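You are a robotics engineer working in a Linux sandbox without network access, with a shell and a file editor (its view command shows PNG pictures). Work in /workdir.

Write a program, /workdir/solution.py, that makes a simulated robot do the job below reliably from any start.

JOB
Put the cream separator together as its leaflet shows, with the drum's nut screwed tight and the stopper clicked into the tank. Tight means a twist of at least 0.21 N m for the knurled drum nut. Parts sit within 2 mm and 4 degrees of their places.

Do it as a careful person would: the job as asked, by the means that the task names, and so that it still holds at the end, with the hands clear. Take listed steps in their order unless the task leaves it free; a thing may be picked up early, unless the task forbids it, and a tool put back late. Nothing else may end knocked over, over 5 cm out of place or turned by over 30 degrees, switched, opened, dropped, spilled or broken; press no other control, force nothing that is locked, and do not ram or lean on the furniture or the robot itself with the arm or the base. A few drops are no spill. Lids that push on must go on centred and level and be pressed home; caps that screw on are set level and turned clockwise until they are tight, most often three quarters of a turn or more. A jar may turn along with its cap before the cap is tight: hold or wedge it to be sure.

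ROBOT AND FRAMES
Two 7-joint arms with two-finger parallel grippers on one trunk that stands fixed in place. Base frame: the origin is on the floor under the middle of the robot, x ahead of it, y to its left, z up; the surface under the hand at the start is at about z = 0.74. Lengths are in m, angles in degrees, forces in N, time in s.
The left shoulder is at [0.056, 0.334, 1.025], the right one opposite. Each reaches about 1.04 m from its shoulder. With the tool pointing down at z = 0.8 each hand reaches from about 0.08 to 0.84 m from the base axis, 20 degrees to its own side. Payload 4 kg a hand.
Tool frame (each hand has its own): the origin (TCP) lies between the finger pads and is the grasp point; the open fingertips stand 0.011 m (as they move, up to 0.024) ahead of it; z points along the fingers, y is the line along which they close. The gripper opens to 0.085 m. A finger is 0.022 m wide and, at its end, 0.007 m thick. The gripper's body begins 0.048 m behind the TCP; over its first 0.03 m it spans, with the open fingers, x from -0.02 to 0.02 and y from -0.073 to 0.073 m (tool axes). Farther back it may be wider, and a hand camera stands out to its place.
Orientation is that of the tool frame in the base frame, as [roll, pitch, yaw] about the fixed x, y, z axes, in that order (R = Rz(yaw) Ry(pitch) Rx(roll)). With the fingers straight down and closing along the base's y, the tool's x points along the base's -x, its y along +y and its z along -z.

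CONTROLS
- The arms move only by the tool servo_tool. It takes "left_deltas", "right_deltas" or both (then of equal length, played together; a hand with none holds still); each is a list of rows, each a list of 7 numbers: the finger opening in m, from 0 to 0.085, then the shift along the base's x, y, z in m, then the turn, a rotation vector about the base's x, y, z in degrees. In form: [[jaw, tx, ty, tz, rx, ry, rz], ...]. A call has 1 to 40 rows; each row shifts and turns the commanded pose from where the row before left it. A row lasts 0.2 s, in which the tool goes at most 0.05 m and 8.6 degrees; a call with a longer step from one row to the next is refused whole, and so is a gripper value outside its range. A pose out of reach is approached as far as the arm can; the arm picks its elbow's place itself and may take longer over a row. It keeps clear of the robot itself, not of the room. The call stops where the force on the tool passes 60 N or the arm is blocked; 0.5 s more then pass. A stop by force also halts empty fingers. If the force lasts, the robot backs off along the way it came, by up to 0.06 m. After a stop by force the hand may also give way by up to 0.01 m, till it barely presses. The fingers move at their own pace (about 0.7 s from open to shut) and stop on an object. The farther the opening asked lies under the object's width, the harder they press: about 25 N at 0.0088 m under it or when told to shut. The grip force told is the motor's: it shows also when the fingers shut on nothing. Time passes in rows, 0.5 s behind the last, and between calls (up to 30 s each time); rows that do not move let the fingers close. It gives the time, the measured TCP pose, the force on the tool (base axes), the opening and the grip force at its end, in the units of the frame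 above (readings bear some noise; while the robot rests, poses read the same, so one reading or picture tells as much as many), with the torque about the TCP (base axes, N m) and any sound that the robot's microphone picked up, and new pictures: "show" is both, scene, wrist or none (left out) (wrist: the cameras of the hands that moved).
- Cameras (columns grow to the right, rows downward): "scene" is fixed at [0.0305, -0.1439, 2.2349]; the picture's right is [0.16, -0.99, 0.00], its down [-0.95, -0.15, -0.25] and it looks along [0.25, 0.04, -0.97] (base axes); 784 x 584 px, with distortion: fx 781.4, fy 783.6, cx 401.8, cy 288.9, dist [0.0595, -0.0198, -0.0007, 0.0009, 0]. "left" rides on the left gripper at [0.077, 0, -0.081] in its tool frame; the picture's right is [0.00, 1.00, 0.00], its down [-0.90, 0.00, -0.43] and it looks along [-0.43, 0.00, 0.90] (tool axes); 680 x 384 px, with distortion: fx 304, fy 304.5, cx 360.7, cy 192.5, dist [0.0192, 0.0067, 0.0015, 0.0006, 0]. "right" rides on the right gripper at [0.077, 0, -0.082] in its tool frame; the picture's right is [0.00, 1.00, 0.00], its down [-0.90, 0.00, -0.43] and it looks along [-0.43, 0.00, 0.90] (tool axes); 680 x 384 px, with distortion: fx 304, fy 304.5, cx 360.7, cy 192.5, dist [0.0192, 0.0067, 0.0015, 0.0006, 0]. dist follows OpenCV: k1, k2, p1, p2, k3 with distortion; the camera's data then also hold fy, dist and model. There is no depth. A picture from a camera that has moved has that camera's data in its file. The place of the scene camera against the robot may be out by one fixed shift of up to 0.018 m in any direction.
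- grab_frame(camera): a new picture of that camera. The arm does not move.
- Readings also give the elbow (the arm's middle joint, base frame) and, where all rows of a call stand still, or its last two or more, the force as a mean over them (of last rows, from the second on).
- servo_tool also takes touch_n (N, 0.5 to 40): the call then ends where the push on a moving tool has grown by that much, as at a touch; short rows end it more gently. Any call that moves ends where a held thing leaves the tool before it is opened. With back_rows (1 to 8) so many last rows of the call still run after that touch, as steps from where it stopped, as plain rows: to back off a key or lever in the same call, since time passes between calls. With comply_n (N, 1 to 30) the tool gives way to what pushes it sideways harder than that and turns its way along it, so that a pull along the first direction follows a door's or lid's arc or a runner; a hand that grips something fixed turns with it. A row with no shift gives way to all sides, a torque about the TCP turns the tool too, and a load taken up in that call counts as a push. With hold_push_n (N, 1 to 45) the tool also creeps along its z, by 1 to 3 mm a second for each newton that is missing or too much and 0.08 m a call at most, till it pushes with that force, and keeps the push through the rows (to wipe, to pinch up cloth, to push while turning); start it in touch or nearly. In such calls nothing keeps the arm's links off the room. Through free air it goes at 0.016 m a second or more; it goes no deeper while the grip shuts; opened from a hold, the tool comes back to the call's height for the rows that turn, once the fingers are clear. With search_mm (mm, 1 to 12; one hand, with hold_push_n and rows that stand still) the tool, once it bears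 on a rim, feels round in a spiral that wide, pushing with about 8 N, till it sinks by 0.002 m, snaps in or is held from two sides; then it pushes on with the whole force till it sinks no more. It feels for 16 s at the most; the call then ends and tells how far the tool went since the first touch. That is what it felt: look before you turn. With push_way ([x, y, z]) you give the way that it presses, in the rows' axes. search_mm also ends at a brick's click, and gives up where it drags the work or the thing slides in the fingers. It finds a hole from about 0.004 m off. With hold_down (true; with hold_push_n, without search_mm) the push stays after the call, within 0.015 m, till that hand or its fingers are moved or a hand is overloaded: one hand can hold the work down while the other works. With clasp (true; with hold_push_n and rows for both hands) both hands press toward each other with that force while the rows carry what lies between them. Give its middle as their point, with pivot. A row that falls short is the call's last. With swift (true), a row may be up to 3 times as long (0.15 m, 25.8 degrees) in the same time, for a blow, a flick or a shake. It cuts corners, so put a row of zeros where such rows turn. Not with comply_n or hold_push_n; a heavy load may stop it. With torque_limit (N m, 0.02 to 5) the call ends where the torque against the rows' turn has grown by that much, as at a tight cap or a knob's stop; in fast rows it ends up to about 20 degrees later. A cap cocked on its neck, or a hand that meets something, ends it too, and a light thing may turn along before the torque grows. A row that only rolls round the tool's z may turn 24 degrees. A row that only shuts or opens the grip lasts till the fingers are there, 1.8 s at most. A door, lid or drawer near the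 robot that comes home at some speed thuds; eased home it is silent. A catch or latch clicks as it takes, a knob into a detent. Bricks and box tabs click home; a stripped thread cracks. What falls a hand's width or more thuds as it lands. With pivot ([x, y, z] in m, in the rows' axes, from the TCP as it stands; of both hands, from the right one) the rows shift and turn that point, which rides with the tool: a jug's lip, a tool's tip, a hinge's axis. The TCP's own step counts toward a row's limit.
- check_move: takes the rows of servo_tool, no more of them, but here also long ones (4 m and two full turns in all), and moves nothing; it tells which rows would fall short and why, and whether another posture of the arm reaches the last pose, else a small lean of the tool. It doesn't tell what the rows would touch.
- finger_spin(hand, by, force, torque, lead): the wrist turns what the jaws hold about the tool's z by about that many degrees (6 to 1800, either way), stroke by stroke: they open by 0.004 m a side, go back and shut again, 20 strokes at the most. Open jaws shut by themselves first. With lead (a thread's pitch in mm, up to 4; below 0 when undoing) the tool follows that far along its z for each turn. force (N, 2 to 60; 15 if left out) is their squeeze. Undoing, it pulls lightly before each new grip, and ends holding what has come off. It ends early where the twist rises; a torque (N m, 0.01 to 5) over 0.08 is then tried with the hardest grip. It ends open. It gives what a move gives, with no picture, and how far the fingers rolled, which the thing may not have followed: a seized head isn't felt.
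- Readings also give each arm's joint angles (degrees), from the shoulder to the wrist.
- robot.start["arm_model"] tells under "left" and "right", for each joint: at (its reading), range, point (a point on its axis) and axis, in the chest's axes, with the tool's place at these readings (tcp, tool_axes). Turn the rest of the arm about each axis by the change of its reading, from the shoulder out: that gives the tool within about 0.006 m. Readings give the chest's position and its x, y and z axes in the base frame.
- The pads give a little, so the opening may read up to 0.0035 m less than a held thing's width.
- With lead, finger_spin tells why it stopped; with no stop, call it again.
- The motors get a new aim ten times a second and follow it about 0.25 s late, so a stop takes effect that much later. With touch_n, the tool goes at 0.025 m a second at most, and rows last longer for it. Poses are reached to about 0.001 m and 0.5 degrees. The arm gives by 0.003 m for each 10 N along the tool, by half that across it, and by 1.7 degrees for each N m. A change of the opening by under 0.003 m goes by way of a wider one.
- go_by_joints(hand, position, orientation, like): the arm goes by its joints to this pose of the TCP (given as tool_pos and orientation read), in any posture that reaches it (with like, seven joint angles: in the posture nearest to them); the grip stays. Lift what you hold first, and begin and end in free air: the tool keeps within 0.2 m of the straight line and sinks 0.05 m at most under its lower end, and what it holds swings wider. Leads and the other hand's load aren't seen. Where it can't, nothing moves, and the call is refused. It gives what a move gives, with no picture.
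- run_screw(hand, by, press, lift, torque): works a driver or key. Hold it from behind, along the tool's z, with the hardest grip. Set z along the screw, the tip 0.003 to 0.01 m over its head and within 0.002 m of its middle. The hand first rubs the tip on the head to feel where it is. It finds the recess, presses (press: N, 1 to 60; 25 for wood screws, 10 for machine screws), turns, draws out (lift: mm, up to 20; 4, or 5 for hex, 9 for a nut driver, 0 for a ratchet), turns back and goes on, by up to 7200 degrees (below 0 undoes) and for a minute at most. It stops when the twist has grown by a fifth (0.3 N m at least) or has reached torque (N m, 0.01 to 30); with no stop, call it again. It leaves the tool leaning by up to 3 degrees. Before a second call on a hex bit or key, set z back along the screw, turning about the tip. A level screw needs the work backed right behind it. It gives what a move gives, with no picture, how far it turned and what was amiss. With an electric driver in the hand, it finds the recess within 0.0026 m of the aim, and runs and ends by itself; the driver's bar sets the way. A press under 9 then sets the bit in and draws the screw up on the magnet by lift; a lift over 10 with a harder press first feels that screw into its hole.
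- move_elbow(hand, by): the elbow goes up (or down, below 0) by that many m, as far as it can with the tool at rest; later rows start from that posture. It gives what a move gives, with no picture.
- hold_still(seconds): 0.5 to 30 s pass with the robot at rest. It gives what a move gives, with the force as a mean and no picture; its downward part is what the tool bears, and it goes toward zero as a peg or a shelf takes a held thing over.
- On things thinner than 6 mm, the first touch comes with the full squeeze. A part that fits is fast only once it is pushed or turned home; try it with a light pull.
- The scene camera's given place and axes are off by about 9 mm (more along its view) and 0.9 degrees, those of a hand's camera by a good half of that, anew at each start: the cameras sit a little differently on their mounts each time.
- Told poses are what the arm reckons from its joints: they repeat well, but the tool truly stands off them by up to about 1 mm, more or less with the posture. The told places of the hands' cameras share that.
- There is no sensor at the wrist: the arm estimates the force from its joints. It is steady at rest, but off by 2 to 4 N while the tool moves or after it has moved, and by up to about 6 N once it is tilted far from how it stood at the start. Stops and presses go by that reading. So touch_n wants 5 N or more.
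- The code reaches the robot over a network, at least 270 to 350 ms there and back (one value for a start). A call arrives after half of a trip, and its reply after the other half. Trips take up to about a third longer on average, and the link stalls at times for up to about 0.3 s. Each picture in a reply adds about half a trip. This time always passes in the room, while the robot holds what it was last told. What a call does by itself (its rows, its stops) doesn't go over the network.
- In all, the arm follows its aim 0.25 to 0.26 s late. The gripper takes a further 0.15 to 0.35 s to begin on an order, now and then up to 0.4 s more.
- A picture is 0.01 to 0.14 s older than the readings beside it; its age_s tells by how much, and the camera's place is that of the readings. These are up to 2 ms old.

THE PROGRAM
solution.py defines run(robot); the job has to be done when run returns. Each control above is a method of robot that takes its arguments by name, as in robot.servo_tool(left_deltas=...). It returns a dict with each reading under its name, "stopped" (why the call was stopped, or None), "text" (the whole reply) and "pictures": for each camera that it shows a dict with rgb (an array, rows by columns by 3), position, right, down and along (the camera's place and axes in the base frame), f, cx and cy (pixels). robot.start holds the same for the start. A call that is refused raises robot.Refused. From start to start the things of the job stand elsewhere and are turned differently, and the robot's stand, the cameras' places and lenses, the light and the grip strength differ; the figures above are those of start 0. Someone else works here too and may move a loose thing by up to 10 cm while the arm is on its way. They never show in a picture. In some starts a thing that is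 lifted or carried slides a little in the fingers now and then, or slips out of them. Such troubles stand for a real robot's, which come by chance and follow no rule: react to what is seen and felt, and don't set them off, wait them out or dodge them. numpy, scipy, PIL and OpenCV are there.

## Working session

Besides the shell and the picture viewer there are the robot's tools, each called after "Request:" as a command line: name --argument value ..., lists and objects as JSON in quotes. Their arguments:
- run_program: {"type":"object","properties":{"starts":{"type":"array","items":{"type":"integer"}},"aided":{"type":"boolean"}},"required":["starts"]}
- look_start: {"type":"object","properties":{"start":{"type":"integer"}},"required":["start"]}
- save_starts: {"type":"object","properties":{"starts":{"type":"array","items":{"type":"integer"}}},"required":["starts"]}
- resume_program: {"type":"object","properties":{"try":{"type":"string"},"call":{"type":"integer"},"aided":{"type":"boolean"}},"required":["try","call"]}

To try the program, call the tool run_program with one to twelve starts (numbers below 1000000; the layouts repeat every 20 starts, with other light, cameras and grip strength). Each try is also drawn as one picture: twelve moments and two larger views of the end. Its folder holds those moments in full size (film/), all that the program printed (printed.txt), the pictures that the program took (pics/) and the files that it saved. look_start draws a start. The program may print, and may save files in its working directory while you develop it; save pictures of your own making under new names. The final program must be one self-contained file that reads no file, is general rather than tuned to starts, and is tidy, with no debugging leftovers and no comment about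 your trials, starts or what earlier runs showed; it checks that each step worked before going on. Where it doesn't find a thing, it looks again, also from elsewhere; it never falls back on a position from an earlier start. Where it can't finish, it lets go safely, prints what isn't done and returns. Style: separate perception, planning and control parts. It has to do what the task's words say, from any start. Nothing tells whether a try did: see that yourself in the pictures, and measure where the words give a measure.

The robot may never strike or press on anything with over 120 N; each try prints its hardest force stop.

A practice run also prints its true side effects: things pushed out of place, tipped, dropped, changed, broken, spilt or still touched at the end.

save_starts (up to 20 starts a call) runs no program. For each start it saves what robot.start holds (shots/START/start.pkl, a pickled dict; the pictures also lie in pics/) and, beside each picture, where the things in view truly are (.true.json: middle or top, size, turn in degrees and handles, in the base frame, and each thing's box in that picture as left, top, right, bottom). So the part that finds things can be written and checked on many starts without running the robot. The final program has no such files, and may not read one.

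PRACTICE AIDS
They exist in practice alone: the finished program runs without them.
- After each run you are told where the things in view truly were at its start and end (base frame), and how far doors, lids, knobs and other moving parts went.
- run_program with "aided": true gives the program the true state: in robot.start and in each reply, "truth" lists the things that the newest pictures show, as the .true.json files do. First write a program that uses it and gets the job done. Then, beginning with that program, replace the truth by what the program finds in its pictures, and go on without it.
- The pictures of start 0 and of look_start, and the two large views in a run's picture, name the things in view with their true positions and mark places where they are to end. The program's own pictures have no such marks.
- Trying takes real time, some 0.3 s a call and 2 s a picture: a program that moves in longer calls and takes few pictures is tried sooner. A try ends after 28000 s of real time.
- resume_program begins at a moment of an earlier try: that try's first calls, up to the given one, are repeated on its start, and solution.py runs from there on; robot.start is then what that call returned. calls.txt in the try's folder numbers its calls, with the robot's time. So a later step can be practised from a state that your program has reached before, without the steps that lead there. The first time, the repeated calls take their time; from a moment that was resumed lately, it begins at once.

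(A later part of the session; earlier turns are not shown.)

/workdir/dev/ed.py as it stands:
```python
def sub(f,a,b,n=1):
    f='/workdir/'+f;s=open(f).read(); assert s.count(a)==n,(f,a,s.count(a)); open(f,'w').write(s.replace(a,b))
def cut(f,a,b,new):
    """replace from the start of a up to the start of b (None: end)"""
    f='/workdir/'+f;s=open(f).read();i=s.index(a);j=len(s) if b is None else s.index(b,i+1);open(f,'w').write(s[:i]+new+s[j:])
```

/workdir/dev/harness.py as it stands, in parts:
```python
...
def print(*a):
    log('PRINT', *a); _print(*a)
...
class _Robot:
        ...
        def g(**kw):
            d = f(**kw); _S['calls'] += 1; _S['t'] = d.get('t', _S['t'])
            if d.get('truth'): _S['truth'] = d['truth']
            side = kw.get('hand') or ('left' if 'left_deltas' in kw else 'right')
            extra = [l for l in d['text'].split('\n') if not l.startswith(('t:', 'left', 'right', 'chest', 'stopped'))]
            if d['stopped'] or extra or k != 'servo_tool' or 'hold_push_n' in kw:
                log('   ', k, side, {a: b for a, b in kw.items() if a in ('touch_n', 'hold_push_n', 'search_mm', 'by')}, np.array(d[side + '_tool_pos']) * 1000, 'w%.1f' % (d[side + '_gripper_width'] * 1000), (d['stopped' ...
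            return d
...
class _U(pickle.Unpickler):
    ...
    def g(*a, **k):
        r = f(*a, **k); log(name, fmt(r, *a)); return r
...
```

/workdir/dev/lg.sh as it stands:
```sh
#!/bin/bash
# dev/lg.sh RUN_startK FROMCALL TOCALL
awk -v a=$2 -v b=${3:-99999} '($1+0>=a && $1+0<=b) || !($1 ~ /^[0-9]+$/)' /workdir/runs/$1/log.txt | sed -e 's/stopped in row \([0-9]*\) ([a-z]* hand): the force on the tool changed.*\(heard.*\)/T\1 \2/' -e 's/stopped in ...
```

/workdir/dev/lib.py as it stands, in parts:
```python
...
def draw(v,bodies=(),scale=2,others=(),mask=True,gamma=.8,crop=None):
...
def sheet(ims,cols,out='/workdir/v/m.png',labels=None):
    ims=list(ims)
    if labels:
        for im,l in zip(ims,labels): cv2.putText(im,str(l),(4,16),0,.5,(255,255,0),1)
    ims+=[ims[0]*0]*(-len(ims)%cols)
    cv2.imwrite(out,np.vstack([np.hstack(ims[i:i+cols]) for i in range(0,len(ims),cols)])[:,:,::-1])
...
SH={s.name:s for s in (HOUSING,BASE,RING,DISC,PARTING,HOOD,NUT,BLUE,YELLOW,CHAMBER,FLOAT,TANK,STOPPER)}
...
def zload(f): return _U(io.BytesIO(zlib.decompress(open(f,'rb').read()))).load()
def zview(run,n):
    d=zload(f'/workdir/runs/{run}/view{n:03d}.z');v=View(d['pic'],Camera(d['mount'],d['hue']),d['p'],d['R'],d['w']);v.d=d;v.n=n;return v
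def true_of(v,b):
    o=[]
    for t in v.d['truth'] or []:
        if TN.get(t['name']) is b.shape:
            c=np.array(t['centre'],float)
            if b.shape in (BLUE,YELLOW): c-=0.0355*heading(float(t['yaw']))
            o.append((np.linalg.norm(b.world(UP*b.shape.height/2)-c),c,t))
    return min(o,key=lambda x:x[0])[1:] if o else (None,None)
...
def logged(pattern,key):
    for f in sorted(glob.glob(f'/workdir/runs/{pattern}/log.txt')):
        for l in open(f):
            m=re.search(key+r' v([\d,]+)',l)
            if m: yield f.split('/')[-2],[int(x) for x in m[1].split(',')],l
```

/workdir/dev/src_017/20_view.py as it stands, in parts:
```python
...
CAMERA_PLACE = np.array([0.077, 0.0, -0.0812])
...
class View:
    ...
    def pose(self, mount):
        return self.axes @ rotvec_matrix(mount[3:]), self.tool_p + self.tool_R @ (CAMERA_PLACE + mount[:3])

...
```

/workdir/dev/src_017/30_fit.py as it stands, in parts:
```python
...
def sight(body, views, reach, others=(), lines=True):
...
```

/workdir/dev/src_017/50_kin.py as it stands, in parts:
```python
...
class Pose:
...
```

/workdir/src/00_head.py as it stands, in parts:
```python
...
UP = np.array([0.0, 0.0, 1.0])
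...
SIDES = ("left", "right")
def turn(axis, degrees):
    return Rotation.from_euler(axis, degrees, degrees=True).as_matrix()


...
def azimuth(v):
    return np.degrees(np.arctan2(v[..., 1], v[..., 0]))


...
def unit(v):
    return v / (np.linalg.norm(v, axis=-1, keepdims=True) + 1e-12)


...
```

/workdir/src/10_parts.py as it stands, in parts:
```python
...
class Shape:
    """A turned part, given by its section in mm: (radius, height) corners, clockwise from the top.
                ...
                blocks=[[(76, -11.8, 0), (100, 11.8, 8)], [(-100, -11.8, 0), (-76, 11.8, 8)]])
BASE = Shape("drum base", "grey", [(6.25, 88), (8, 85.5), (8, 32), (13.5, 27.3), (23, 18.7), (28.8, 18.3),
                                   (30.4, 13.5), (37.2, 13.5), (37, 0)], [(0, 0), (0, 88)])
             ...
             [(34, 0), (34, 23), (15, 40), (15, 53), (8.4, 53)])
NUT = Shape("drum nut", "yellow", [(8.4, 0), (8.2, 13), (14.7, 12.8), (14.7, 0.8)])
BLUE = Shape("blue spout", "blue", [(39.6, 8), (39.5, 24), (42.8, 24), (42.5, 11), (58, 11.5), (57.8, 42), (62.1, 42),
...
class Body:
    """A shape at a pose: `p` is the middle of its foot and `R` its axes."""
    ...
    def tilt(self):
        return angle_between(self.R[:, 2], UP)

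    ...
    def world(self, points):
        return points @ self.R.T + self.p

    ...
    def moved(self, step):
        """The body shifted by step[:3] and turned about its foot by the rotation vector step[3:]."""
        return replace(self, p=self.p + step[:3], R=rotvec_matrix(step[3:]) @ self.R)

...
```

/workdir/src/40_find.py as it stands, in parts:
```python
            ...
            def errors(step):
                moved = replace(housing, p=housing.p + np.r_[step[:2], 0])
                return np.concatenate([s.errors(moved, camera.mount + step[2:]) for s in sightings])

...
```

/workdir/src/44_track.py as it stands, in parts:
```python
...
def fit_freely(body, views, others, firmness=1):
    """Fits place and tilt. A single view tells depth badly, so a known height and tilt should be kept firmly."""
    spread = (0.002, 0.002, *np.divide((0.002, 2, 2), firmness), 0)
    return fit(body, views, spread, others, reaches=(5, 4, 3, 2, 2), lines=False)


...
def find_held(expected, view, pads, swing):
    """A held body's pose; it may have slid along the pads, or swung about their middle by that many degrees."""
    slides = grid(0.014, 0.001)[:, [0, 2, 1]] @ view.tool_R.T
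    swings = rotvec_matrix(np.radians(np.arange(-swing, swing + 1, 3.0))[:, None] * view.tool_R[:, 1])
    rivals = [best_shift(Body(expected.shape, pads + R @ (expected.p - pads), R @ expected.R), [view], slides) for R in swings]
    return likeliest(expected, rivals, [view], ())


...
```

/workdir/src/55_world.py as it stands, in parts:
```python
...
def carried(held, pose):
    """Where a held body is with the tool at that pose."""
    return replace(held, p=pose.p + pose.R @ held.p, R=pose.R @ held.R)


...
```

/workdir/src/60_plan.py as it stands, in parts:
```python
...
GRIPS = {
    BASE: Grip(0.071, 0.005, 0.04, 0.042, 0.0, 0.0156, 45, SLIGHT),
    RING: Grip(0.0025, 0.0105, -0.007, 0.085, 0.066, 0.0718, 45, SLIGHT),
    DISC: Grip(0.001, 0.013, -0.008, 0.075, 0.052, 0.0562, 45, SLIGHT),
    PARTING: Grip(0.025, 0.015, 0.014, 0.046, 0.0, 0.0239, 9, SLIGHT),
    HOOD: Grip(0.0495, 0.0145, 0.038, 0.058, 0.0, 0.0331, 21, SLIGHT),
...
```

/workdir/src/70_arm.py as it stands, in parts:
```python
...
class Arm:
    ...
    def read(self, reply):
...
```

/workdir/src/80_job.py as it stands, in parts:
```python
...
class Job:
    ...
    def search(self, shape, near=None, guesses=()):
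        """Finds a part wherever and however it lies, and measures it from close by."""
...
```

```bash
cd /workdir; sed -n '26,$p' v/a.txt; dev/lg.sh 018_start75 22 150 | head -120
```

```text
26 64 drum base t9 [483.7  72.3 789.9] bot741 hit3 | r0.9 tool9 end0 tt0 |  0s
27 67 drum base t112 [689.7  97.8 763.7] bot741 hit70 | None | None 18s
28 65 drum hood t0 [626.5 214.8 778. ] bot750 hit95 | l0.7 tool0 end0 tt0 |  0s
29 66 drum hood t122 [521.    9.  844.7] bot815 hit-11 | None | r4.1 tool63 end45 tt15 1s
30 67 drum hood t0 [613.2 145.1 778. ] bot750 hit73 | l0.8 tool0 end0 tt0 |  0s
31 61 drum nut t0 [593.    8.4 821. ] bot814 hit-7 | None | None 1s
32 65 drum nut t0 [398.8  11.6 746.7] bot740 hit43 | r0.7 tool0 end0 tt0 |  0s
33 60 float t136 [ 265.3 -106.7  754.4] bot740 hit110 | None | l5.8 tool31 end60 tt45 1s
34 62 float t0 [ 339.  -119.7  753.7] bot740 hit64 | l0.9 tool0 end0 tt0 |  1s
35 63 float t0 [601.   11.3 827.2] bot814 hit-11 | None | None 4s
36 64 float t0 [357.  -74.3 753.9] bot740 hit13 | l1.4 tool15 end15 tt0 |  1s
37 66 float t0 [460.3  85.8 753.5] bot740 hit6 | None | None 4s
38 67 float t136 [ 468.5 -115.9  755.7] bot741 hit44 | None | r9.0 tool47 end45 tt45 1s
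39 60 float chamber t24 [ 458.9 -259.   781.9] bot739 hit87 | r1.2 tool9 end15 tt0 |  1s
40 61 float chamber t0 [ 508.2 -183.1  761.9] bot740 hit83 | l0.7 tool0 end0 tt0 |  1s
41 62 float chamber t0 [ 495.6 -486.9  762.1] bot741 hit44 | r0.7 tool0 end0 tt0 |  1s
42 65 float chamber t1 [ 518.2 -166.4  806.1] bot783 hit45 | l0.8 tool1 end0 tt0 |  1s
43 66 float chamber t0 [ 402.7 -377.7  761.6] bot740 hit183 | r0.8 tool0 end0 tt0 |  1s
44 67 float chamber t12 [ 482.4 -253.7  773.4] bot740 hit22 | r1.0 tool12 end0 tt0 |  1s
45 60 milk tank t0 [ 683.6 -350.3  790.3] bot740 hit102 | r0.7 tool0 end0 tt0 |  1s
46 61 milk tank t0 [ 746.2 -314.1  790.2] bot740 hit64 | r0.9 tool0 end0 tt0 |  1s
47 62 milk tank t26 [ 656.2 -388.5  810.1] bot740 hit179 | r1.4 tool1 end25 tt0 |  0s
48 67 milk tank t17 [ 579.9 -192.6  827.4] bot763 hit-2 | r1.1 tool17 end0 tt0 |  1s
49 60 parting disc t122 [433.7  63.8 757.9] bot739 hit7 | None | r5.0 tool19 end60 tt45 1s
50 63 parting disc t15 [559.9 115.3 763.2] bot741 hit21 | l1.2 tool15 end0 tt0 |  0s
51 64 parting disc t0 [477.7 -30.2 832.2] bot816 hit-12 | r0.7 tool0 end0 tt0 |  0s
52 66 parting disc t36 [483.7 185.4 779.7] bot751 hit70 | r1.5 tool18 end18 tt0 |  0s
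53 67 parting disc t122 [508.2  34.1 758.8] bot740 hit-1 | None | r4.2 tool33 end60 tt30 1s
54 60 sealing ring t16 [492.9 130.6 762. ] bot751 hit29 | l1.1 tool16 end0 tt0 |  0s
55 61 sealing ring t41 [614.  116.8 765.6] bot741 hit1 | None | r2.2 tool14 end30 tt0 1s
56 62 sealing ring t23 [533.1 109.1 765.8] bot751 hit1 | l1.2 tool23 end0 tt0 |  0s
57 63 sealing ring t28 [631.1 206.3 766.7] bot749 hit31 | l1.3 tool10 end18 tt0 |  0s
58 64 sealing ring t17 [488.  233.9 781.5] bot770 hit1 | l1.3 tool7 end10 tt0 |  0s
59 65 sealing ring t0 [589.6 299.6 751.8] bot750 hit-0 | l0.8 tool0 end0 tt0 |  0s
60 66 sealing ring t70 [551.3 164.1 798.9] bot765 hit29 | None | l2.6 tool25 end45 tt0 1s
61 67 sealing ring t10 [594.1  75.4 749.1] bot741 hit2 | r0.9 tool10 end0 tt0 |  0s
62 60 stopper t93 [601.2 -20.2 754.1] bot741 hit1 | None | l5.1 tool33 end60 tt0 8s
63 61 stopper t93 [ 613.  -388.3  754.3] bot741 hit262 | None | None 1s
64 62 stopper t94 [ 364.9 -150.6  754.1] bot740 hit26 | l2.9 tool39 end55 tt0 |  1s
65 63 stopper t0 [ 696.7 -255.7  797.3] bot740 hit179 | r1.8 tool25 end25 tt0 |  2s
66 64 stopper t94 [ 615.1 -180.   753.6] bot739 hit57 | None | None 1s
67 65 stopper t0 [448.6 -47.2 797.5] bot740 hit36 | l1.8 tool15 end15 tt0 |  1s
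68 66 stopper t0 [ 743.6 -228.6  797.8] bot740 hit223 | r1.5 tool15 end15 tt0 |  1s
69 60 yellow spout t90 [ 531.9 -182.7  802.4] bot740 hit44 | r4.7 tool55 end35 tt0 | r4.1 tool45 end45 tt0 1s
70 62 yellow spout t0 [ 640.6 -276.6  763.1] bot740 hit54 | r0.8 tool0 end0 tt0 |  1s
71 63 yellow spout t29 [ 563.9 -132.3  786.2] bot739 hit25 | r2.3 tool9 end35 tt0 |  0s
72 66 yellow spout t0 [708.4 -90.  762.6] bot740 hit53 | r1.5 tool0 end0 tt0 |  1s
73 67 yellow spout t0 [ 646.7 -164.2  763.6] bot741 hit1 | r1.5 tool0 end0 tt0 |  1s
 22 122 jaw 0 w16.0 [606.5 107.2 822.5] f [ 1.1 -1.3 -0.5]
 24 127 find_held v20 drum base [534.4 9.1 855.1] tilt0.1 yaw29.9 m0.78 err[ 0.4 -0.9 2.1] ttilt0 dhand[ 0.6 -0.3 0.3] w16.0
 28 135 left [534.1 10.4 900.9] w16.0 T14
 29 137 left {'hold_push_n': 6} [534. 10.1 899.8] w16.0 
 30 139 left {'hold_push_n': 6} [533.8 9.8 892.7] w15.7 
 30 139 lower True from [-0.5 -0.6 40. ] to [ 0.1 -1.3 1.4] q3 18
 31 142 jaw 42 w41.9 [533.8 9.7 892.7] f [0.8 0.6 0.3]
 32 144 find_set_down v21 drum base [534. 9.8 815.4] tilt0.1 yaw29.7 m0.78 err[ 0.1 -0.1 0.4] ttilt0 d[ 0.4 -0.3 0.4] ok
 32 144 === STEP 1 sealing ring cpu50
 32 144 choose sealing ring left cost0.1 lean-0 yaw120>75 to[533.9 9.9 828.7] tt0
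 33 148 refind v22 sealing ring [554.1 380. 759.6] tilt0.0 m0.80 err[0.1 0. 0.7] ttilt0 d[-0. 0.8 0.1]
 41 160 jaw 66 w71.0 [554.1 379.6 772.3] f [ 1.6 -0.4 0.2]
 43 166 find_held v23 sealing ring [534.4 9.4 914.5] tilt2.0 yaw-45.3 m0.65 err[ 0.5 -0.7 0.6] ttilt2 dhand[ 0.3 -0.3 -1.6] w71.0
 47 171 find_held v24 sealing ring [534. 10. 918.2] tilt0.3 yaw-45.3 m0.65 err[ 0. -1. 1.3] ttilt0 dhand[-0. 0.1 -0. ] w71.0
 48 178 left [533.4 10.5 854.6] w71.0 T28
 48 178 lower True from [ 0.4 -0. 89.5] to [ 0.2 -0.1 14.6] q3 18
 49 180 jaw 85 w85.1 [533.4 10.5 854.7] f [ 1. 0. -0.9]
 50 182 find_set_down v25 sealing ring [533.9 9.1 832.6] tilt0.1 yaw-45.3 m0.79 err[-1.1 -0.9 3.7] ttilt0 d[ 0.3 -1. 3.9] BAD
 52 187 find_set_down v25,26,27 sealing ring [534.8 10.1 829.5] tilt4.3 yaw-45.2 m0.81 err[-0.2 -0. 0.6] ttilt0 d[1.2 0.1 0.8] BAD
 52 187 PRINT sealing ring: it isn't seen in its place; trying again
 53 191 go_by_joints left {} [525.3 16.2 952.7] w85.1 
 56 202 find_fallen v28,29,30 sealing ring [534.9 10.2 830.1] tilt1.7 yaw-84.7 m0.79 err[-0. 0.2 1.2] ttilt0 cpu69
 59 228 measure v31,32,33 sealing ring [534.6 10.4 830.5] tilt0.2 m0.78 err[-0.4 0.4 1.6] ttilt0 bot830.3794135111619
 59 228 === STEP 2 cone disc cpu70
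 59 228 choose cone disc left cost1.0 lean10 yaw210>180 to[533.9 9.9 836. ] tt0
 60 231 refind v34 cone disc [363.5 279.9 764.6] tilt0.0 m0.73 err[-0.5 -0.1 0.6] ttilt0 d[-0.6 -0.2 0.1]
 62 236 jaw 52 w57.6 [365.6 280.9 778.2] f [ 0. -0.2 0.4]
 64 242 find_held v35 cone disc [535.5 9.8 918.5] tilt1.5 yaw-30.0 m0.71 err[ 1.7 -0.2 1.5] ttilt0 dhand[ 1.4 -0.3 -2.3] w57.6
 68 247 find_held v36 cone disc [534.3 9.5 915.3] tilt0.2 yaw-30.0 m0.70 err[2.3 0.6 2.3] ttilt1 dhand[0.1 0. 0. ] w57.6
 72 257 left [534.6 9.8 855.2] w57.6 T27
 72 257 lower True from [ 0.7 -0.8 80.6] to [0.8 0.3 7.4] q3 -11
 73 258 jaw 75 w74.9 [534.4 9.5 855.1] f [-0.1 -1. 0.1]
 74 260 find_set_down v37 cone disc [533.8 9.9 838. ] tilt0.9 yaw-30.3 m0.75 err[ 0.9 -0.1 2. ] ttilt0 d[ 0.2 -0.2 2. ] ok
 74 260 === STEP 3 cone disc cpu71
 74 260 choose cone disc left cost0.0 lean-0 yaw210>180 to[533.9 9.9 839.5] tt0
 75 264 refind v38 cone disc [453.7 280.1 764.6] tilt0.0 m0.73 err[-0.3 0.1 0.6] ttilt0 d[-0.6 0.2 0.1]
 83 276 jaw 52 w57.6 [453.9 280.4 778.1] f [ 1.2 -0.6 -0.7]
 85 282 find_held v39 cone disc [533.1 10. 918.5] tilt0.2 yaw-30.3 m0.65 err[ 0.1 -0.1 1.5] ttilt1 dhand[ 0.6 -0.3 -1.9] w57.6
 89 291 left [533.4 10.3 856.6] w57.6 T27
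 89 291 lower True from [ 0.1 0.2 75.4] to [0.3 0.4 5. ] q3 -9
 90 293 jaw 75 w74.9 [533.4 10.2 856.5] f [ 1.4 -0.4 -0.2]
 91 295 find_set_down v40 cone disc [533.6 10.3 842. ] tilt0.4 yaw-30.3 m0.75 err[0.6 0.3 2. ] ttilt0 d[-0.1 0.2 2.5] ok
 91 295 === STEP 4 cone disc cpu72
 91 295 choose cone disc left cost0.5 lean10 yaw180>165 to[533.9 9.9 843. ] tt0
 92 298 refind v41 cone disc [363.8 185. 764.6] tilt0.0 m0.73 err[-0.2 0. 0.6] ttilt0 d[-0.3 -0. 0.1]
 99 310 jaw 52 w57.9 [365.7 184.7 778. ] f [ 0.4 0.2 -0.1]
101 315 find_held v42 cone disc [535.4 9.1 917.9] tilt1.6 yaw-15.0 m0.70 err[ 1.6 -0.8 1.9] ttilt0 dhand[ 1.6 -0.2 -2.6] w57.9
105 325 left [534. 9.7 856. ] w57.9 T26
105 325 lower True from [-0.2 0. 72.9] to [0.5 0.1 1.5] q3 -13
106 326 jaw 75 w75.2 [533.9 9.6 857.2] f [ 0.7 0.1 -0.5]
107 328 find_set_down v43 cone disc [533.4 10.2 845.5] tilt0.4 yaw-15.3 m0.72 err[0.4 0.2 2.5] ttilt0 d[-0.2 0.2 2.5] ok
107 328 === STEP 5 cone disc cpu74
107 328 choose cone disc left cost0.7 lean10 yaw195>150 to[533.9 9.9 846.5] tt0
108 332 refind v44 cone disc [363.8 375.1 764.6] tilt0.0 m0.74 err[-0.2 0.1 0.6] ttilt0 d[-0.4 -0.5 0.1]
115 343 jaw 52 w57.0 [365.7 376. 778.1] f [ 0.8 -1. 0.9]
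117 349 find_held v45 cone disc [534.9 8.7 919.1] tilt0.7 yaw-45.2 m0.74 err[ 2. -1.3 2.1] ttilt1 dhand[ 1.7 -0.3 -2.8] w57.0
121 354 find_held v46 cone disc [533.1 10.1 916.2] tilt0.3 yaw-45.1 m0.71 err[ 2.2 -0.9 2.2] ttilt0 dhand[-0.1 -0. 0. ] w57.0
124 359 left [534.4 9.6 902. ] w56.3 T12
124 359 lower False from [-0. 0.2 69.3] to [ 0.9 -0.3 44.1] q3 -15
126 362 find_held v47 cone disc [533.6 9.5 917. ] tilt7.9 yaw-45.2 m0.74 err[ 1.8 -1.1 1.9] ttilt8 dhand[ 1. 0.1 -1. ] w56.3
128 365 find_held v48 cone disc [533.6 9.8 916. ] tilt0.2 yaw-45.5 m0.73 err[ 1.6 -1.2 2. ] ttilt1 dhand[ 0. 0.1 -0. ] w56.3
129 368 left [533.5 10. 904. ] w56.3 T11
130 373 left {'hold_push_n': 8, 'search_mm': 4} [536.6 8.5 896.9] w56.3 stopped in row 3 (left hand): it sank and bears again, or is held from two sides; the commanded pose is
131 374 left [536.9 8.4 896.7] w56.3 T3
131 374 lower False from [-0. -0.3 69.5] to [ 3. -1.5 39.6] q3 -10
133 377 find_held v49 cone disc [535.5 8.6 922.4] tilt25.0 yaw-47.3 m0.73 err[ 3.9 -2.1 2.7] ttilt26 dhand[ 1.2 0. -7. ] w56.3
137 382 find_held v50 cone disc [533.6 11.6 919.8] tilt16.3 yaw-45.6 m0.71 err[ 4.8 -2.5 1.6] ttilt17 dhand[ 0.3 -0.1 -0.2] w56.3
141 387 find_held v51 cone disc [530.4 13.1 917.8] tilt15.7 yaw-45.5 m0.72 err[ 4.7 -3. 1.5] ttilt17 dhand[ 0.4 -0.1 -0.2] w56.3
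145 392 find_held v52 cone disc [527.4 15.3 915.8] tilt15.1 yaw-45.5 m0.73 err[ 4.8 -2.8 1.5] ttilt16 dhand[-0. 0.1 -0.1] w56.3
150 400 left [523. 17.2 887.3] w56.3 T14
```

```bash
cd /workdir; export OMP_NUM_THREADS=1 OPENBLAS_NUM_THREADS=1; cat > dev/t34.py <<'EOF'
exec(open('/workdir/dev/lib.py').read())
from collections import defaultdict
rows=[]
for run,ns,l in logged('01[68]_*','find_held'):
    m=re.search(r'v\d+ ([a-z ]+) \[.*err\[(.*?)\] ttilt(\d+).*dhand\[(.*?)\]',l)
    if not m: continue
    d=zload(f'/workdir/runs/{run}/view{ns[0]:03d}.z')
    e=np.array(m[2].split(),float);dh=np.array(m[4].split(),float)
    if np.linalg.norm(e)>8 or (run=='018_start75' and ns[0]>46): continue
    sh=SH[m[1]];h=d['held'];ray=unit(h.middle-CAMERA_PLACE);et=e@d['R']
    rows.append((run,sh.name,d['side'],et,et@ray,dh,dh-et,ns[0]))
by=defaultdict(list)
for r in rows: by[r[1]].append(r)
for k,v in by.items():
    first=[r for r in v if not any(q[0]==r[0] and q[7]==r[7]-1 for q in v)]
    E=np.array([r[3] for r in v]);T=np.array([r[6] for r in first])
    print(f'{k:14s} n{len(v):3d} err(tool) mean',E.mean(0),'sd',E.std(0),'ray %.1f sd %.1f'%(np.mean([r[4] for r in v]),np.std([r[4] for r in v])),'| true-prior med',np.median(T,0),'mad',1.48*np.median(abs(T-np.median(T,0)),0),'max',abs(T).max(0))
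for run in sorted({r[0] for r in rows}):
    print(run,' '.join('%s%s:%.1f'%(k.split()[-1][:4],s[0],np.mean(x)) for k in by for s in SIDES if (x:=[r[4] for r in by[k] if r[0]==run and r[2]==s])))
EOF
python dev/t34.py; grep -h calibrate runs/018*/log.txt | cut -c1-150
```

```text
drum base      n 15 err(tool) mean [ 0.1  0.2 -1.4] sd [0.6 0.6 0.5] ray -1.3 sd 0.6 | true-prior med [-0.1 -0.3  0.7] mad [0.4 0.4 0.7] max [1.7 1.1 2.4]
sealing ring   n 35 err(tool) mean [-0.1 -0.1 -0.9] sd [0.6 0.5 1.4] ray -0.6 sd 1.4 | true-prior med [ 0.3 -0.  -0.2] mad [1.  0.5 0.8] max [ 6.   1.2 12.5]
cone disc      n111 err(tool) mean [ 0.2 -0.  -1.3] sd [1.1 0.7 1. ] ray -1.1 sd 1.4 | true-prior med [ 0.2 -0.2  0.2] mad [0.7 0.5 0.5] max [1.7 1.4 1.3]
parting disc   n 13 err(tool) mean [ 0.5 -0.1 -1.1] sd [0.5 0.5 0.7] ray -1.2 sd 0.7 | true-prior med [0.3 0.  0. ] mad [0.6 0.4 0.4] max [1.3 0.7 1. ]
drum hood      n 13 err(tool) mean [-0.   0.1 -0.9] sd [0.4 0.7 0.5] ray -0.7 sd 0.5 | true-prior med [0.2 0.  0.6] mad [0.1 1.1 0.8] max [1.4 1.2 1.4]
drum nut       n 17 err(tool) mean [-0.2 -0.  -0.3] sd [0.5 0.5 0.5] ray -0.1 sd 0.5 | true-prior med [ 0.2  0.2 -0.4] mad [0.4 0.5 0.7] max [1.  0.8 1.2]
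blue spout     n 15 err(tool) mean [-0.5 -0.  -0.6] sd [0.5 0.8 0.7] ray -0.0 sd 0.8 | true-prior med [ 0.5 -0.1  0.8] mad [0.7 0.4 0.9] max [2.4 1.9 1.6]
yellow spout   n 16 err(tool) mean [ 0.   0.2 -0.6] sd [0.6 0.6 0.7] ray -0.4 sd 0.6 | true-prior med [-0.3 -0.1  0.4] mad [0.7 0.7 0.9] max [1.6 1.4 2.4]
float chamber  n 13 err(tool) mean [ 0.3  0.3 -0.3] sd [0.4 0.5 0.3] ray -0.3 sd 0.5 | true-prior med [-0.3 -0.2 -0.1] mad [0.7 1.  0.6] max [1.2 1.4 3.3]
float          n 17 err(tool) mean [-0.2  0.3 -0.5] sd [0.5 0.6 1.3] ray -0.3 sd 1.2 | true-prior med [ 0.3 -0.  -0.1] mad [0.6 0.7 0.1] max [1.  1.  0.7]
milk tank      n 14 err(tool) mean [-0.3  0.3 -1. ] sd [0.6 0.6 0.5] ray -0.4 sd 0.5 | true-prior med [-0.4 -0.7  1.4] mad [2.4 0.9 0.5] max [4.1 1.6 1.9]
stopper        n 10 err(tool) mean [-0.2  0.4  0.7] sd [0.4 0.5 0.7] ray 0.8 sd 0.6 | true-prior med [ 0.6 -0.3 -0.5] mad [0.8 0.7 0.6] max [1.3 1.5 1.3]
016_start16 baser:-1.2 ringl:-0.6 discl:-2.5
016_start18 baser:-0.6 ringl:-0.6 discl:-1.1 discr:0.1 discl:-0.7 hoodl:-0.6 nutl:-0.6 spoul:-0.1 spoul:-0.4 chamr:-0.1 floal:0.8 tankr:0.1
016_start19 baser:-2.1 ringl:-0.8 discl:-1.6 discr:0.1 discl:-1.0 hoodl:-1.0 nutl:-0.8 spoul:-0.5 spour:-1.7
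016_start40 baser:-1.5 ringl:-1.0 discl:-1.2 discr:-0.7 discl:-0.8 hoodl:-0.6 nutl:-1.1 spoul:0.5 spoul:-0.9 chamr:-0.6 floar:1.2 tankr:-0.0 stopr:1.4
016_start41 basel:-0.8 ringl:-1.4 discl:-1.4 discl:-1.0 hoodl:-1.2 nutl:-0.1 spoul:0.2 spour:-0.8 chamr:-0.3 floal:0.3 floar:-2.1
016_start42 baser:-1.4 ringl:-0.6 discl:-1.0
016_start43 basel:-1.1 ringl:0.3 discl:0.4 discl:-0.2 hoodl:0.3 nutl:-0.2 spoul:0.5 spoul:-0.5 chamr:0.3 floar:1.1 tankr:-0.3 stopr:0.4
018_start68 baser:-1.5 ringl:-0.6 discl:-0.9 discl:-1.9 hoodl:-1.2 nutr:0.0 spour:-0.5 spour:-0.2 chamr:-0.3 floar:-0.2 tankr:-0.3 stopr:0.5
018_start69 basel:-0.3 ringl:-0.1 discl:-0.6 discl:-1.3 hoodl:0.1 nutl:0.4 spoul:2.2 spour:-0.0 chamr:0.0 floar:0.3 tankr:-0.6 stopr:0.7
018_start70 baser:-2.3 ringl:-1.5 discl:-2.6 discr:-1.0 discl:-2.5 hoodl:-1.4 nutl:0.0 spoul:0.0 spoul:-1.1 chaml:-0.9 floal:0.6 tankr:-0.5 stopr:0.1
018_start71 basel:-1.6 ringl:-0.4 discl:-0.8 discl:-1.4 hoodl:-1.0 nutl:-0.3 spoul:0.4 spoul:0.2 chamr:0.3 floar:0.3 tankr:0.2 stopr:1.3
018_start72 baser:-1.1 ringl:0.3 discl:-1.0 discr:-1.4 discl:-0.7 hoodl:-1.3 nutr:1.2 spour:-0.4 spour:-0.5 chamr:-0.9 floar:0.5 tankr:-1.0 stopr:1.5
018_start73 basel:-0.7 ringl:-0.2 discl:-0.6 discl:-0.8 hoodl:0.1 nutl:0.1 spoul:-0.1 spoul:0.2 chamr:-0.9 floar:0.3 tankr:-1.4 stopr:0.8
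018_start74 baser:-0.3 ringl:-0.9 discl:-0.1 discr:-0.2 discr:-0.6 hoodl:-0.7 nutl:-0.2 spoul:-0.9 spoul:-0.1 chaml:-0.9 floal:0.6 tankr:-0.5 stopr:-0.4
018_start75 basel:-2.3 ringl:-1.2 discl:-2.6
  9    30 calibrate housing [633.7 -39.9 740. ] tilt0.0 yaw-0.0 m0.80  mount[-3.2  5.3  7.8][-0.5 -0.   0.1]
 17    61 calibrate housing [633.5 -39.7 740. ] tilt0.0 yaw0.0 m0.77  mount[  9.4   1.6 -10.6][-0.1  0.   0.2]
  9    29 calibrate housing [635.5   9.5 740. ] tilt0.0 yaw-0.0 m0.85  mount[ 3.7 -5.3 -1. ][-0.4  0.2  0.4]
 17    60 calibrate housing [634.3  10.4 740. ] tilt0.0 yaw-0.0 m0.83  mount[0.1 0.  0.7][ 0.2  0.4 -0.4]
  9    42 calibrate housing [483.7  10.7 740. ] tilt0.0 yaw0.0 m0.80  mount[-3.6 -3.4 -2.7][-0.1 -0.2  0.1]
 17    74 calibrate housing [484.2  10.5 740. ] tilt0.0 yaw0.0 m0.77  mount[1.4 0.2 0.9][-0.1  0.4  0.3]
  9    30 calibrate housing [534.3   9.7 740. ] tilt0.0 yaw0.0 m0.78  mount[-2.1 -5.2 -2.2][-0.4 -0.1 -0.1]
 17    60 calibrate housing [533.9  10.  740. ] tilt0.0 yaw0.0 m0.85  mount[-3.1  0.3  9.5][-0.1  0.3 -0.2]
  9    28 calibrate housing [483.7  11.  740. ] tilt0.0 yaw0.0 m0.81  mount[-3.8  4.2 -2.2][-0.4  0.6 -0.3]
 17    59 calibrate housing [483.3  10.3 740. ] tilt0.0 yaw0.0 m0.81  mount[ 0.9 -2.4 -2.6][ 0.2 -0.  -0.1]
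  9    30 calibrate housing [584.1   9.8 740. ] tilt0.0 yaw-0.0 m0.82  mount[-1.7 -1.4  3.7][-0.1  0.9 -0.6]
 17    60 calibrate housing [583.3  10.6 740. ] tilt0.0 yaw0.0 m0.79  mount[1.4 8.5 1.2][-0.4  0.1 -0.3]
  9    29 calibrate housing [483.2  10.9 740. ] tilt0.0 yaw0.0 m0.80  mount[ 5.6 -8.1 -0.5][0.2 0.6 0.5]
 17    59 calibrate housing [484.3   9.2 740. ] tilt0.0 yaw0.0 m0.86  mount[-1.7 -2.5 -2. ][-0.2  0.8 -0.1]
  9    42 calibrate housing [533.6  10.1 740. ] tilt0.0 yaw0.0 m0.80  mount[ 1.4  6.9 -3.5][-0.2 -0.3  0.3]
 17    72 calibrate housing [534.2   9.7 740. ] tilt0.0 yaw0.0 m0.74  mount[ 5.9  1.8 -2.9][-0.3  0.2  0.3]
```

```bash
cd /workdir; export OMP_NUM_THREADS=1 OPENBLAS_NUM_THREADS=1; cat > /tmp/a.py <<'EOF'
exec(open('/workdir/dev/lib.py').read())
ims=[]
for run,n in (('018_start75',46),('018_start74',None)):
    if n is None: n=[ns[0] for r,ns,l in logged(run,'find_held') if 'cone disc' in l][2]
    v=zview(run,n);b=carried(v.d['held'],Pose(v.tool_p,v.tool_R));c,t=true_of(v,b);print(t)
    f=fit_freely(b,[v],())
    print((f.middle-c)*1000,f.match)
    ims+=[draw(v,[],4,crop=(b.middle,340),mask=False),draw(v,[f],4,crop=(b.middle,340),mask=False)]
sheet(ims,2)
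EOF
python /tmp/a.py
```

```text
{'name': 'cone disc', 'centre': [0.531, 0.011, 0.921], 'size': [0.058, 0.057, 0.014], 'yaw': -135.0, 'tilt': 0, 'foot_top_z': [0.914, 0.928]}
[ 2.  -0.8  2. ] 0.706878508766416
{'name': 'cone disc', 'centre': [0.48, 0.01, 0.922], 'size': [0.058, 0.057, 0.014], 'yaw': -105.0, 'tilt': 10, 'foot_top_z': [0.908, 0.935]}
[2.5 0.9 1.4] 0.41718795340880943
```

View /workdir/v/m.png

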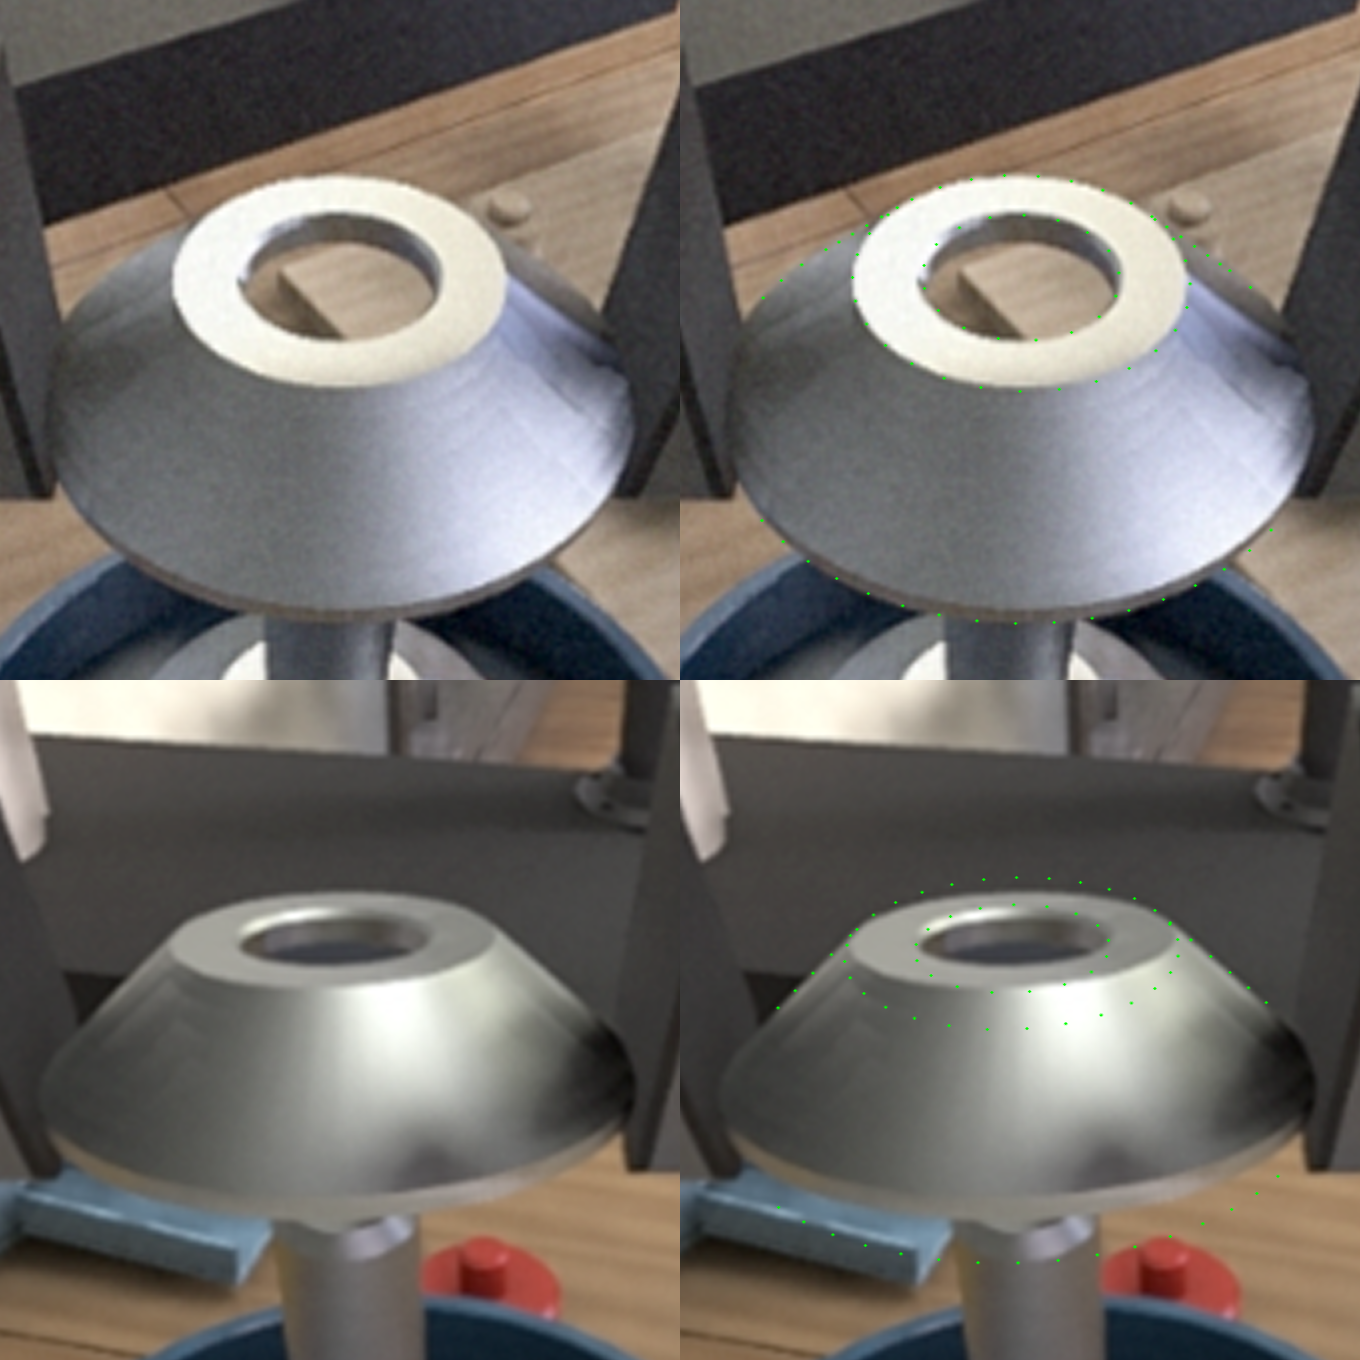

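```bash
cd /workdir; export OMP_NUM_THREADS=1 OPENBLAS_NUM_THREADS=1; cat > dev/t35.py <<'EOF'
# refine a shape's shown corners against true poses
exec(open('/workdir/dev/lib.py').read())
name=sys.argv[1];sh0=SH[name];shown=np.array(eval(sys.argv[2]) if len(sys.argv)>2 else sh0.circles*1000,float)
under=eval(sys.argv[3]) if len(sys.argv)>3 else (sh0.section[len(sh0.circles):]*1000).tolist()
items=[]
for key in ('find_held','refind','find_set_down'):
    L=[(run,ns,l) for run,ns,l in logged('01[68]_*',key) if f' {name} [' in l and len(ns)==1 and 'err[' in l and not(run=='018_start75' and ns[0]>46)]
    for run,ns,l in L[::max(1,len(L)//25)]:
        m=re.search(r'\[(.*?)\] tilt([\d.]+).*err\[(.*?)\] ttilt(\d+)',l)
        if float(m[2])>2.5 or int(m[4])>1 or np.linalg.norm(np.array(m[3].split(),float))>5: continue
        v=zview(run,ns[0]);p=(np.array(m[1].split(),float)-np.array(m[3].split(),float))/1000
        items.append([v,p,np.zeros(6),key,[o for o in v.d['stack']+v.d['loose'] if o is not v.d['part']]])
print(len(items))
for reach in (3,2,1.5,1.5):
    sh=Shape(name,sh0.paint,shown.tolist(),under);n=len(shown)*2;H=np.eye(n)*4/(1.0)**2;g=np.zeros(n);keep=[];cnt=np.zeros(len(shown));ms=[]
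    for it in items:
        v,p,d,key,others=it;b=Body(sh,p).moved(d);S=sight(b,[v],reach,others,False)
        if not S: keep.append(None);continue
        s=S[0];rz=np.c_[np.hypot(*s.points[:,:2].T),s.points[:,2]]*1000;dist=np.linalg.norm(rz[:,None]-shown,axis=2);k=dist.argmin(1);on=dist.min(1)<.01
        e=s.errors(b);Jp=np.array([(s.errors(b.moved(x))-e)/1e-6 for x in 1e-6*np.eye(6)]).T
        dr=(replace(s,points=s.points+1e-6*unit(s.points*[1,1,0])).errors(b)-e)/1e-3;dz=(replace(s,points=s.points+1e-6*UP).errors(b)-e)/1e-3
        Js=np.zeros((len(e),n));Js[np.arange(len(e)),2*k]=dr*on;Js[np.arange(len(e)),2*k+1]=dz*on
        w=s.weights/(1+(e/(reach/2))**2)**2*.3;cnt+=np.bincount(k,w*on,len(shown));ms.append((s.weights*np.exp(-.5*e**2)).sum()/(len(e)+10))
        P=1/np.r_[np.full(3,.0007),np.radians([.6,.6,.01])]**2
        A=(Jp.T*w)@Jp+np.diag(P);B=(Jp.T*w)@Js;a=(Jp.T*w)@e+P*d;Ai=np.linalg.inv(A)
        H+=(Js.T*w)@Js-B.T@Ai@B;g+=(Js.T*w)@e-B.T@Ai@a;keep.append((Ai,B,a))
    x=-np.linalg.solve(H,g)
    for it,kp in zip(items,keep):
        if kp: it[2]=it[2]-kp[0]@(kp[2]+kp[1]@x)
    shown=shown+x.reshape(-1,2)
print(name,[tuple(np.round(c,1).tolist()) for c in shown],'w',cnt.round(),'match %.2f'%np.mean(ms))
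for key in ('find_held','refind','find_set_down'):
    D=np.array([it[2][:3]@it[0].tool_R for it in items if it[3]==key])*1000;print(key,len(D),D.mean(0),D.std(0))
EOF
python dev/t35.py 'cone disc' & python dev/t35.py 'cone disc' '[(8.75,12),(8.75,14),(15,14),(29,1.5),(29,0)]' '[(27,0),(14,12)]'; wait
python dev/t35.py 'parting disc' '[(8.4,32.5),(11.8,32.5),(11.6,14.4),(15,14.3),(29,1.5),(29,0)]' & python dev/t35.py 'drum base'; wait;  python dev/t35.py 'drum hood' & python dev/t35.py 'sealing ring'; wait
```

```text
93
cone disc [(8.8, 14.2), (15.1, 14.8), (29.4, 2.2)] w [169. 415. 746.] match 0.67
find_held 25 [ 0. -0. -0.] [0.1 0.3 0.1]
refind 35 [-0.1 -0.1 -0. ] [0.4 0.6 0.2]
find_set_down 33 [-0. -0. -0.] [0.2 0.5 0.1]
93
cone disc [(9.1, 11.7), (8.8, 14.2), (15.1, 14.9), (29.3, 2.3), (28.9, 0.6)] w [ 52. 168. 423. 774. 163.] match 0.69
find_held 25 [-0. -0. -0.] [0.2 0.4 0.2]
refind 35 [-0.1 -0.1 -0. ] [0.5 0.6 0.2]
find_set_down 33 [-0. -0. -0.] [0.3 0.5 0.2]
35
parting disc [(8.6, 32.8), (11.8, 32.9), (12.1, 15.4), (14.8, 14.7), (29.3, 2.2), (29.0, 0.8)] w [ 80.  78.  60.  75. 304.  73.] match 0.72
find_held 11 [-0.  -0.2 -0. ] [0.3 0.4 0.2]
refind 12 [-0.1 -0.   0.1] [0.4 0.6 0.2]
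find_set_down 12 [-0.1 -0.1 -0.1] [0.3 0.5 0.1]
42
drum base [(6.1, 88.6), (8.1, 86.4), (7.8, 32.0), (13.7, 27.9), (23.1, 19.0), (29.1, 18.5), (30.2, 13.7), (37.4, 14.4), (36.9, -0.9)] w [ 72.  69.  47.  91. 225. 285. 171. 453.  66.] match 0.78
find_held 15 [-0.1  0.1 -0.1] [0.3 0.6 0.2]
refind 12 [-0.   0.2  0.1] [0.6 0.6 0.2]
find_set_down 15 [-0.2  0.  -0.1] [0.4 0.6 0.2]
38
sealing ring [(31.1, 1.3), (30.9, 4.9), (36.4, 4.1), (36.1, 1.9)] w [162. 208. 256.  88.] match 0.68
find_held 11 [ 0.  -0.1  0. ] [0.2 0.3 0.1]
refind 16 [-0.1 -0.  -0.1] [0.2 0.4 0.2]
find_set_down 11 [-0.1 -0.1  0.1] [0.2 0.2 0.1]
35
drum hood [(8.8, 56.6), (17.5, 56.8), (17.6, 41.4), (36.9, 25.1), (36.6, 0.5)] w [ 49. 132.  78. 346.  97.] match 0.75
find_held 12 [-0.2  0.   0. ] [0.2 0.5 0.2]
refind 11 [-0.2 -0.1  0. ] [0.3 0.6 0.1]
find_set_down 12 [ 0.   0.1 -0.1] [0.3 0.4 0.2]
```

```bash
cd /workdir; export OMP_NUM_THREADS=1 OPENBLAS_NUM_THREADS=1; cat > /tmp/e.py <<'EOF'
exec(open('/workdir/dev/ed.py').read())
cut('src/10_parts.py','BASE = Shape(','NUT = Shape(','''BASE = Shape("drum base", "grey", [(6.1, 88.6), (8.1, 86.4), (8, 32), (13.7, 27.9), (23.1, 19), (29.1, 18.5),
                                   (30.2, 13.9), (37.4, 14.4), (37, 0)], [(0, 0), (0, 88.6)])
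RING = Shape("sealing ring", "red", [(31.1, 1.3), (30.9, 4.9), (36.4, 4.1), (36.1, 1.9)], [(33.5, 0)])
DISC = Shape("cone disc", "grey", [(8.9, 11.8), (8.8, 14.3), (15.1, 14.9), (29.3, 2.3), (28.9, 0.6)], [(27, 0), (14, 12)])
PARTING = Shape("parting disc", "grey", [(8.6, 32.8), (11.8, 32.9), (11.9, 15.1), (14.9, 14.8), (29.3, 2.3), (28.9, 0.7)],
                [(27, 0), (14, 12), (8.6, 12)])
HOOD = Shape("drum hood", "grey", [(8.8, 56.6), (17.5, 56.8), (17.6, 41.4), (36.9, 25.1), (36.6, 0.3)],
             [(34, 0), (34, 23), (15, 40), (15, 53), (8.8, 53)])
''')
EOF
python /tmp/e.py
for s in 'drum nut' 'float' ; do python dev/t35.py "$s" | head -2 | tail -1 & done; wait; for s in 'stopper' 'milk tank' ; do python dev/t35.py "$s" | head -2 | tail -1 & done; wait
cat > dev/t36.py <<'EOF'
# offline find_held on logged views
exec(open('/workdir/dev/lib.py').read())
from collections import defaultdict
k,n=int(sys.argv[1]),int(sys.argv[2]);by=defaultdict(list)
for x in sys.argv[3:]: exec(x)
names=list(SH)[1:][k::n];prev=None
for run,ns,l in logged('01[68]_*','find_held'):
    m=re.search(r'v\d+ ([a-z ]+) \[.*err\[(.*?)\] ttilt(\d+)',l);first=prev!=(run,ns[0]-1);prev=(run,ns[0])
    if not m or m[1] not in names or not first or (run=='018_start75' and ns[0]>46): continue
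    v=zview(run,ns[0]);pose=Pose(v.tool_p,v.tool_R);b=carried(v.d['held'],pose);c,t=true_of(v,b);g=GRIPS[b.shape]
    r=find_held(b,v,pose.p+g.ahead*pose.R[:,2],g.swing);H={'cone disc':14,'parting disc':32.5,'sealing ring':4.5,'drum base':88,'drum hood':56.5}.get(m[1],b.shape.height*1000)/2000
    e=(r.world(H*UP)-c)*1000;flat=turn('z',azimuth(pose.R[:,0]))
    by[m[1]].append((e@flat,r.tilt-t['tilt'],r.match,run,ns[0]))
for nm,v in by.items():
    E=np.array([x[0] for x in v]);print(f'{nm:14s} n{len(v):3d}',E.mean(0),E.std(0),'tilt %.1f m%.2f'%(np.abs([x[1] for x in v]).mean(),np.mean([x[2] for x in v])),[f'{x[3][-2:]}:{x[4]}{x[0]}' for x in v if np.hypot(*x[0][:2])>1.7])
EOF
python dev/t36.py 0 2 & python dev/t36.py 1 2; wait
```

```text
drum nut [(8.7, 0.6), (8.4, 13.8), (14.6, 13.5), (14.6, 1.0)] w [ 38. 176. 206. 100.] match 0.70
float [(7.0, 27.1), (6.7, 14.2), (22.0, 12.4), (21.9, 2.5)] w [ 91.  42. 297. 109.] match 0.73
stopper [(9.9, 115.1), (9.7, 99.0), (4.8, 96.0), (5.0, 20.6), (16.0, 13.5), (15.5, 0.1)] w [130.  51.   1.  36. 220. 106.] match 0.75
milk tank [(5.9, 22.2), (5.5, 11.0), (58.0, 11.7), (87.0, 46.0), (87.0, 100.0), (90.0, 100.1), (90.2, 43.9)] w [ 63.  30. 196. 173. 134. 118.  61.] match 0.70
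sealing ring   n 18 [-0.1  0.1  0.1] [0.8 0.8 1.1] tilt 0.6 m0.70 ['18:42[-2.  -0.7 -2.3]', '40:23[ 0.9  1.5 -0.5]']
parting disc   n 12 [0.1 0.1 0.2] [0.4 0.5 0.4] tilt 0.5 m0.69 []
drum nut       n 12 [-0.3  0.1  0.3] [0.7 0.5 0.7] tilt 1.7 m0.68 []
yellow spout   n 15 [-0.  -0.2  0.5] [0.6 0.6 0.8] tilt 0.4 m0.70 ['43:54[-0.1 -1.9  0.1]']
float          n 12 [-0.3 -0.5 -0.2] [0.4 0.6 0.2] tilt 0.3 m0.69 []
stopper        n  9 [-0.2 -0.5 -0.6] [0.2 0.5 0.6] tilt 0.4 m0.74 []
drum base      n 15 [-0.2 -0.1  0.4] [0.6 0.6 0.4] tilt 0.3 m0.78 ['74:20[-1.6 -0.6  1.2]']
cone disc      n 70 [-0.1 -0.1  0. ] [0.7 0.7 0.5] tilt 0.5 m0.70 ['16:29[1.9 0.4 0.4]', '16:37[2.2 0.4 0. ]', '40:37[1.2 1.3 0.9]', '43:39[-1.5 -1.5 -0.6]', '74:57[-1.7 -0.9 -0.9]']
drum hood      n 12 [-0.4 -0.   0. ] [0.4 0.7 0.6] tilt 0.3 m0.78 []
blue spout     n 12 [-0.4 -0.1  0.5] [0.5 0.9 0.6] tilt 0.3 m0.72 ['69:58[-1.7 -2.2 -0.6]']
float chamber  n 11 [ 0.3 -0.3  0.3] [0.4 0.5 0.3] tilt 0.4 m0.66 []
milk tank      n 10 [-0.3 -0.3  1. ] [0.6 0.6 0.4] tilt 0.4 m0.68 []
```

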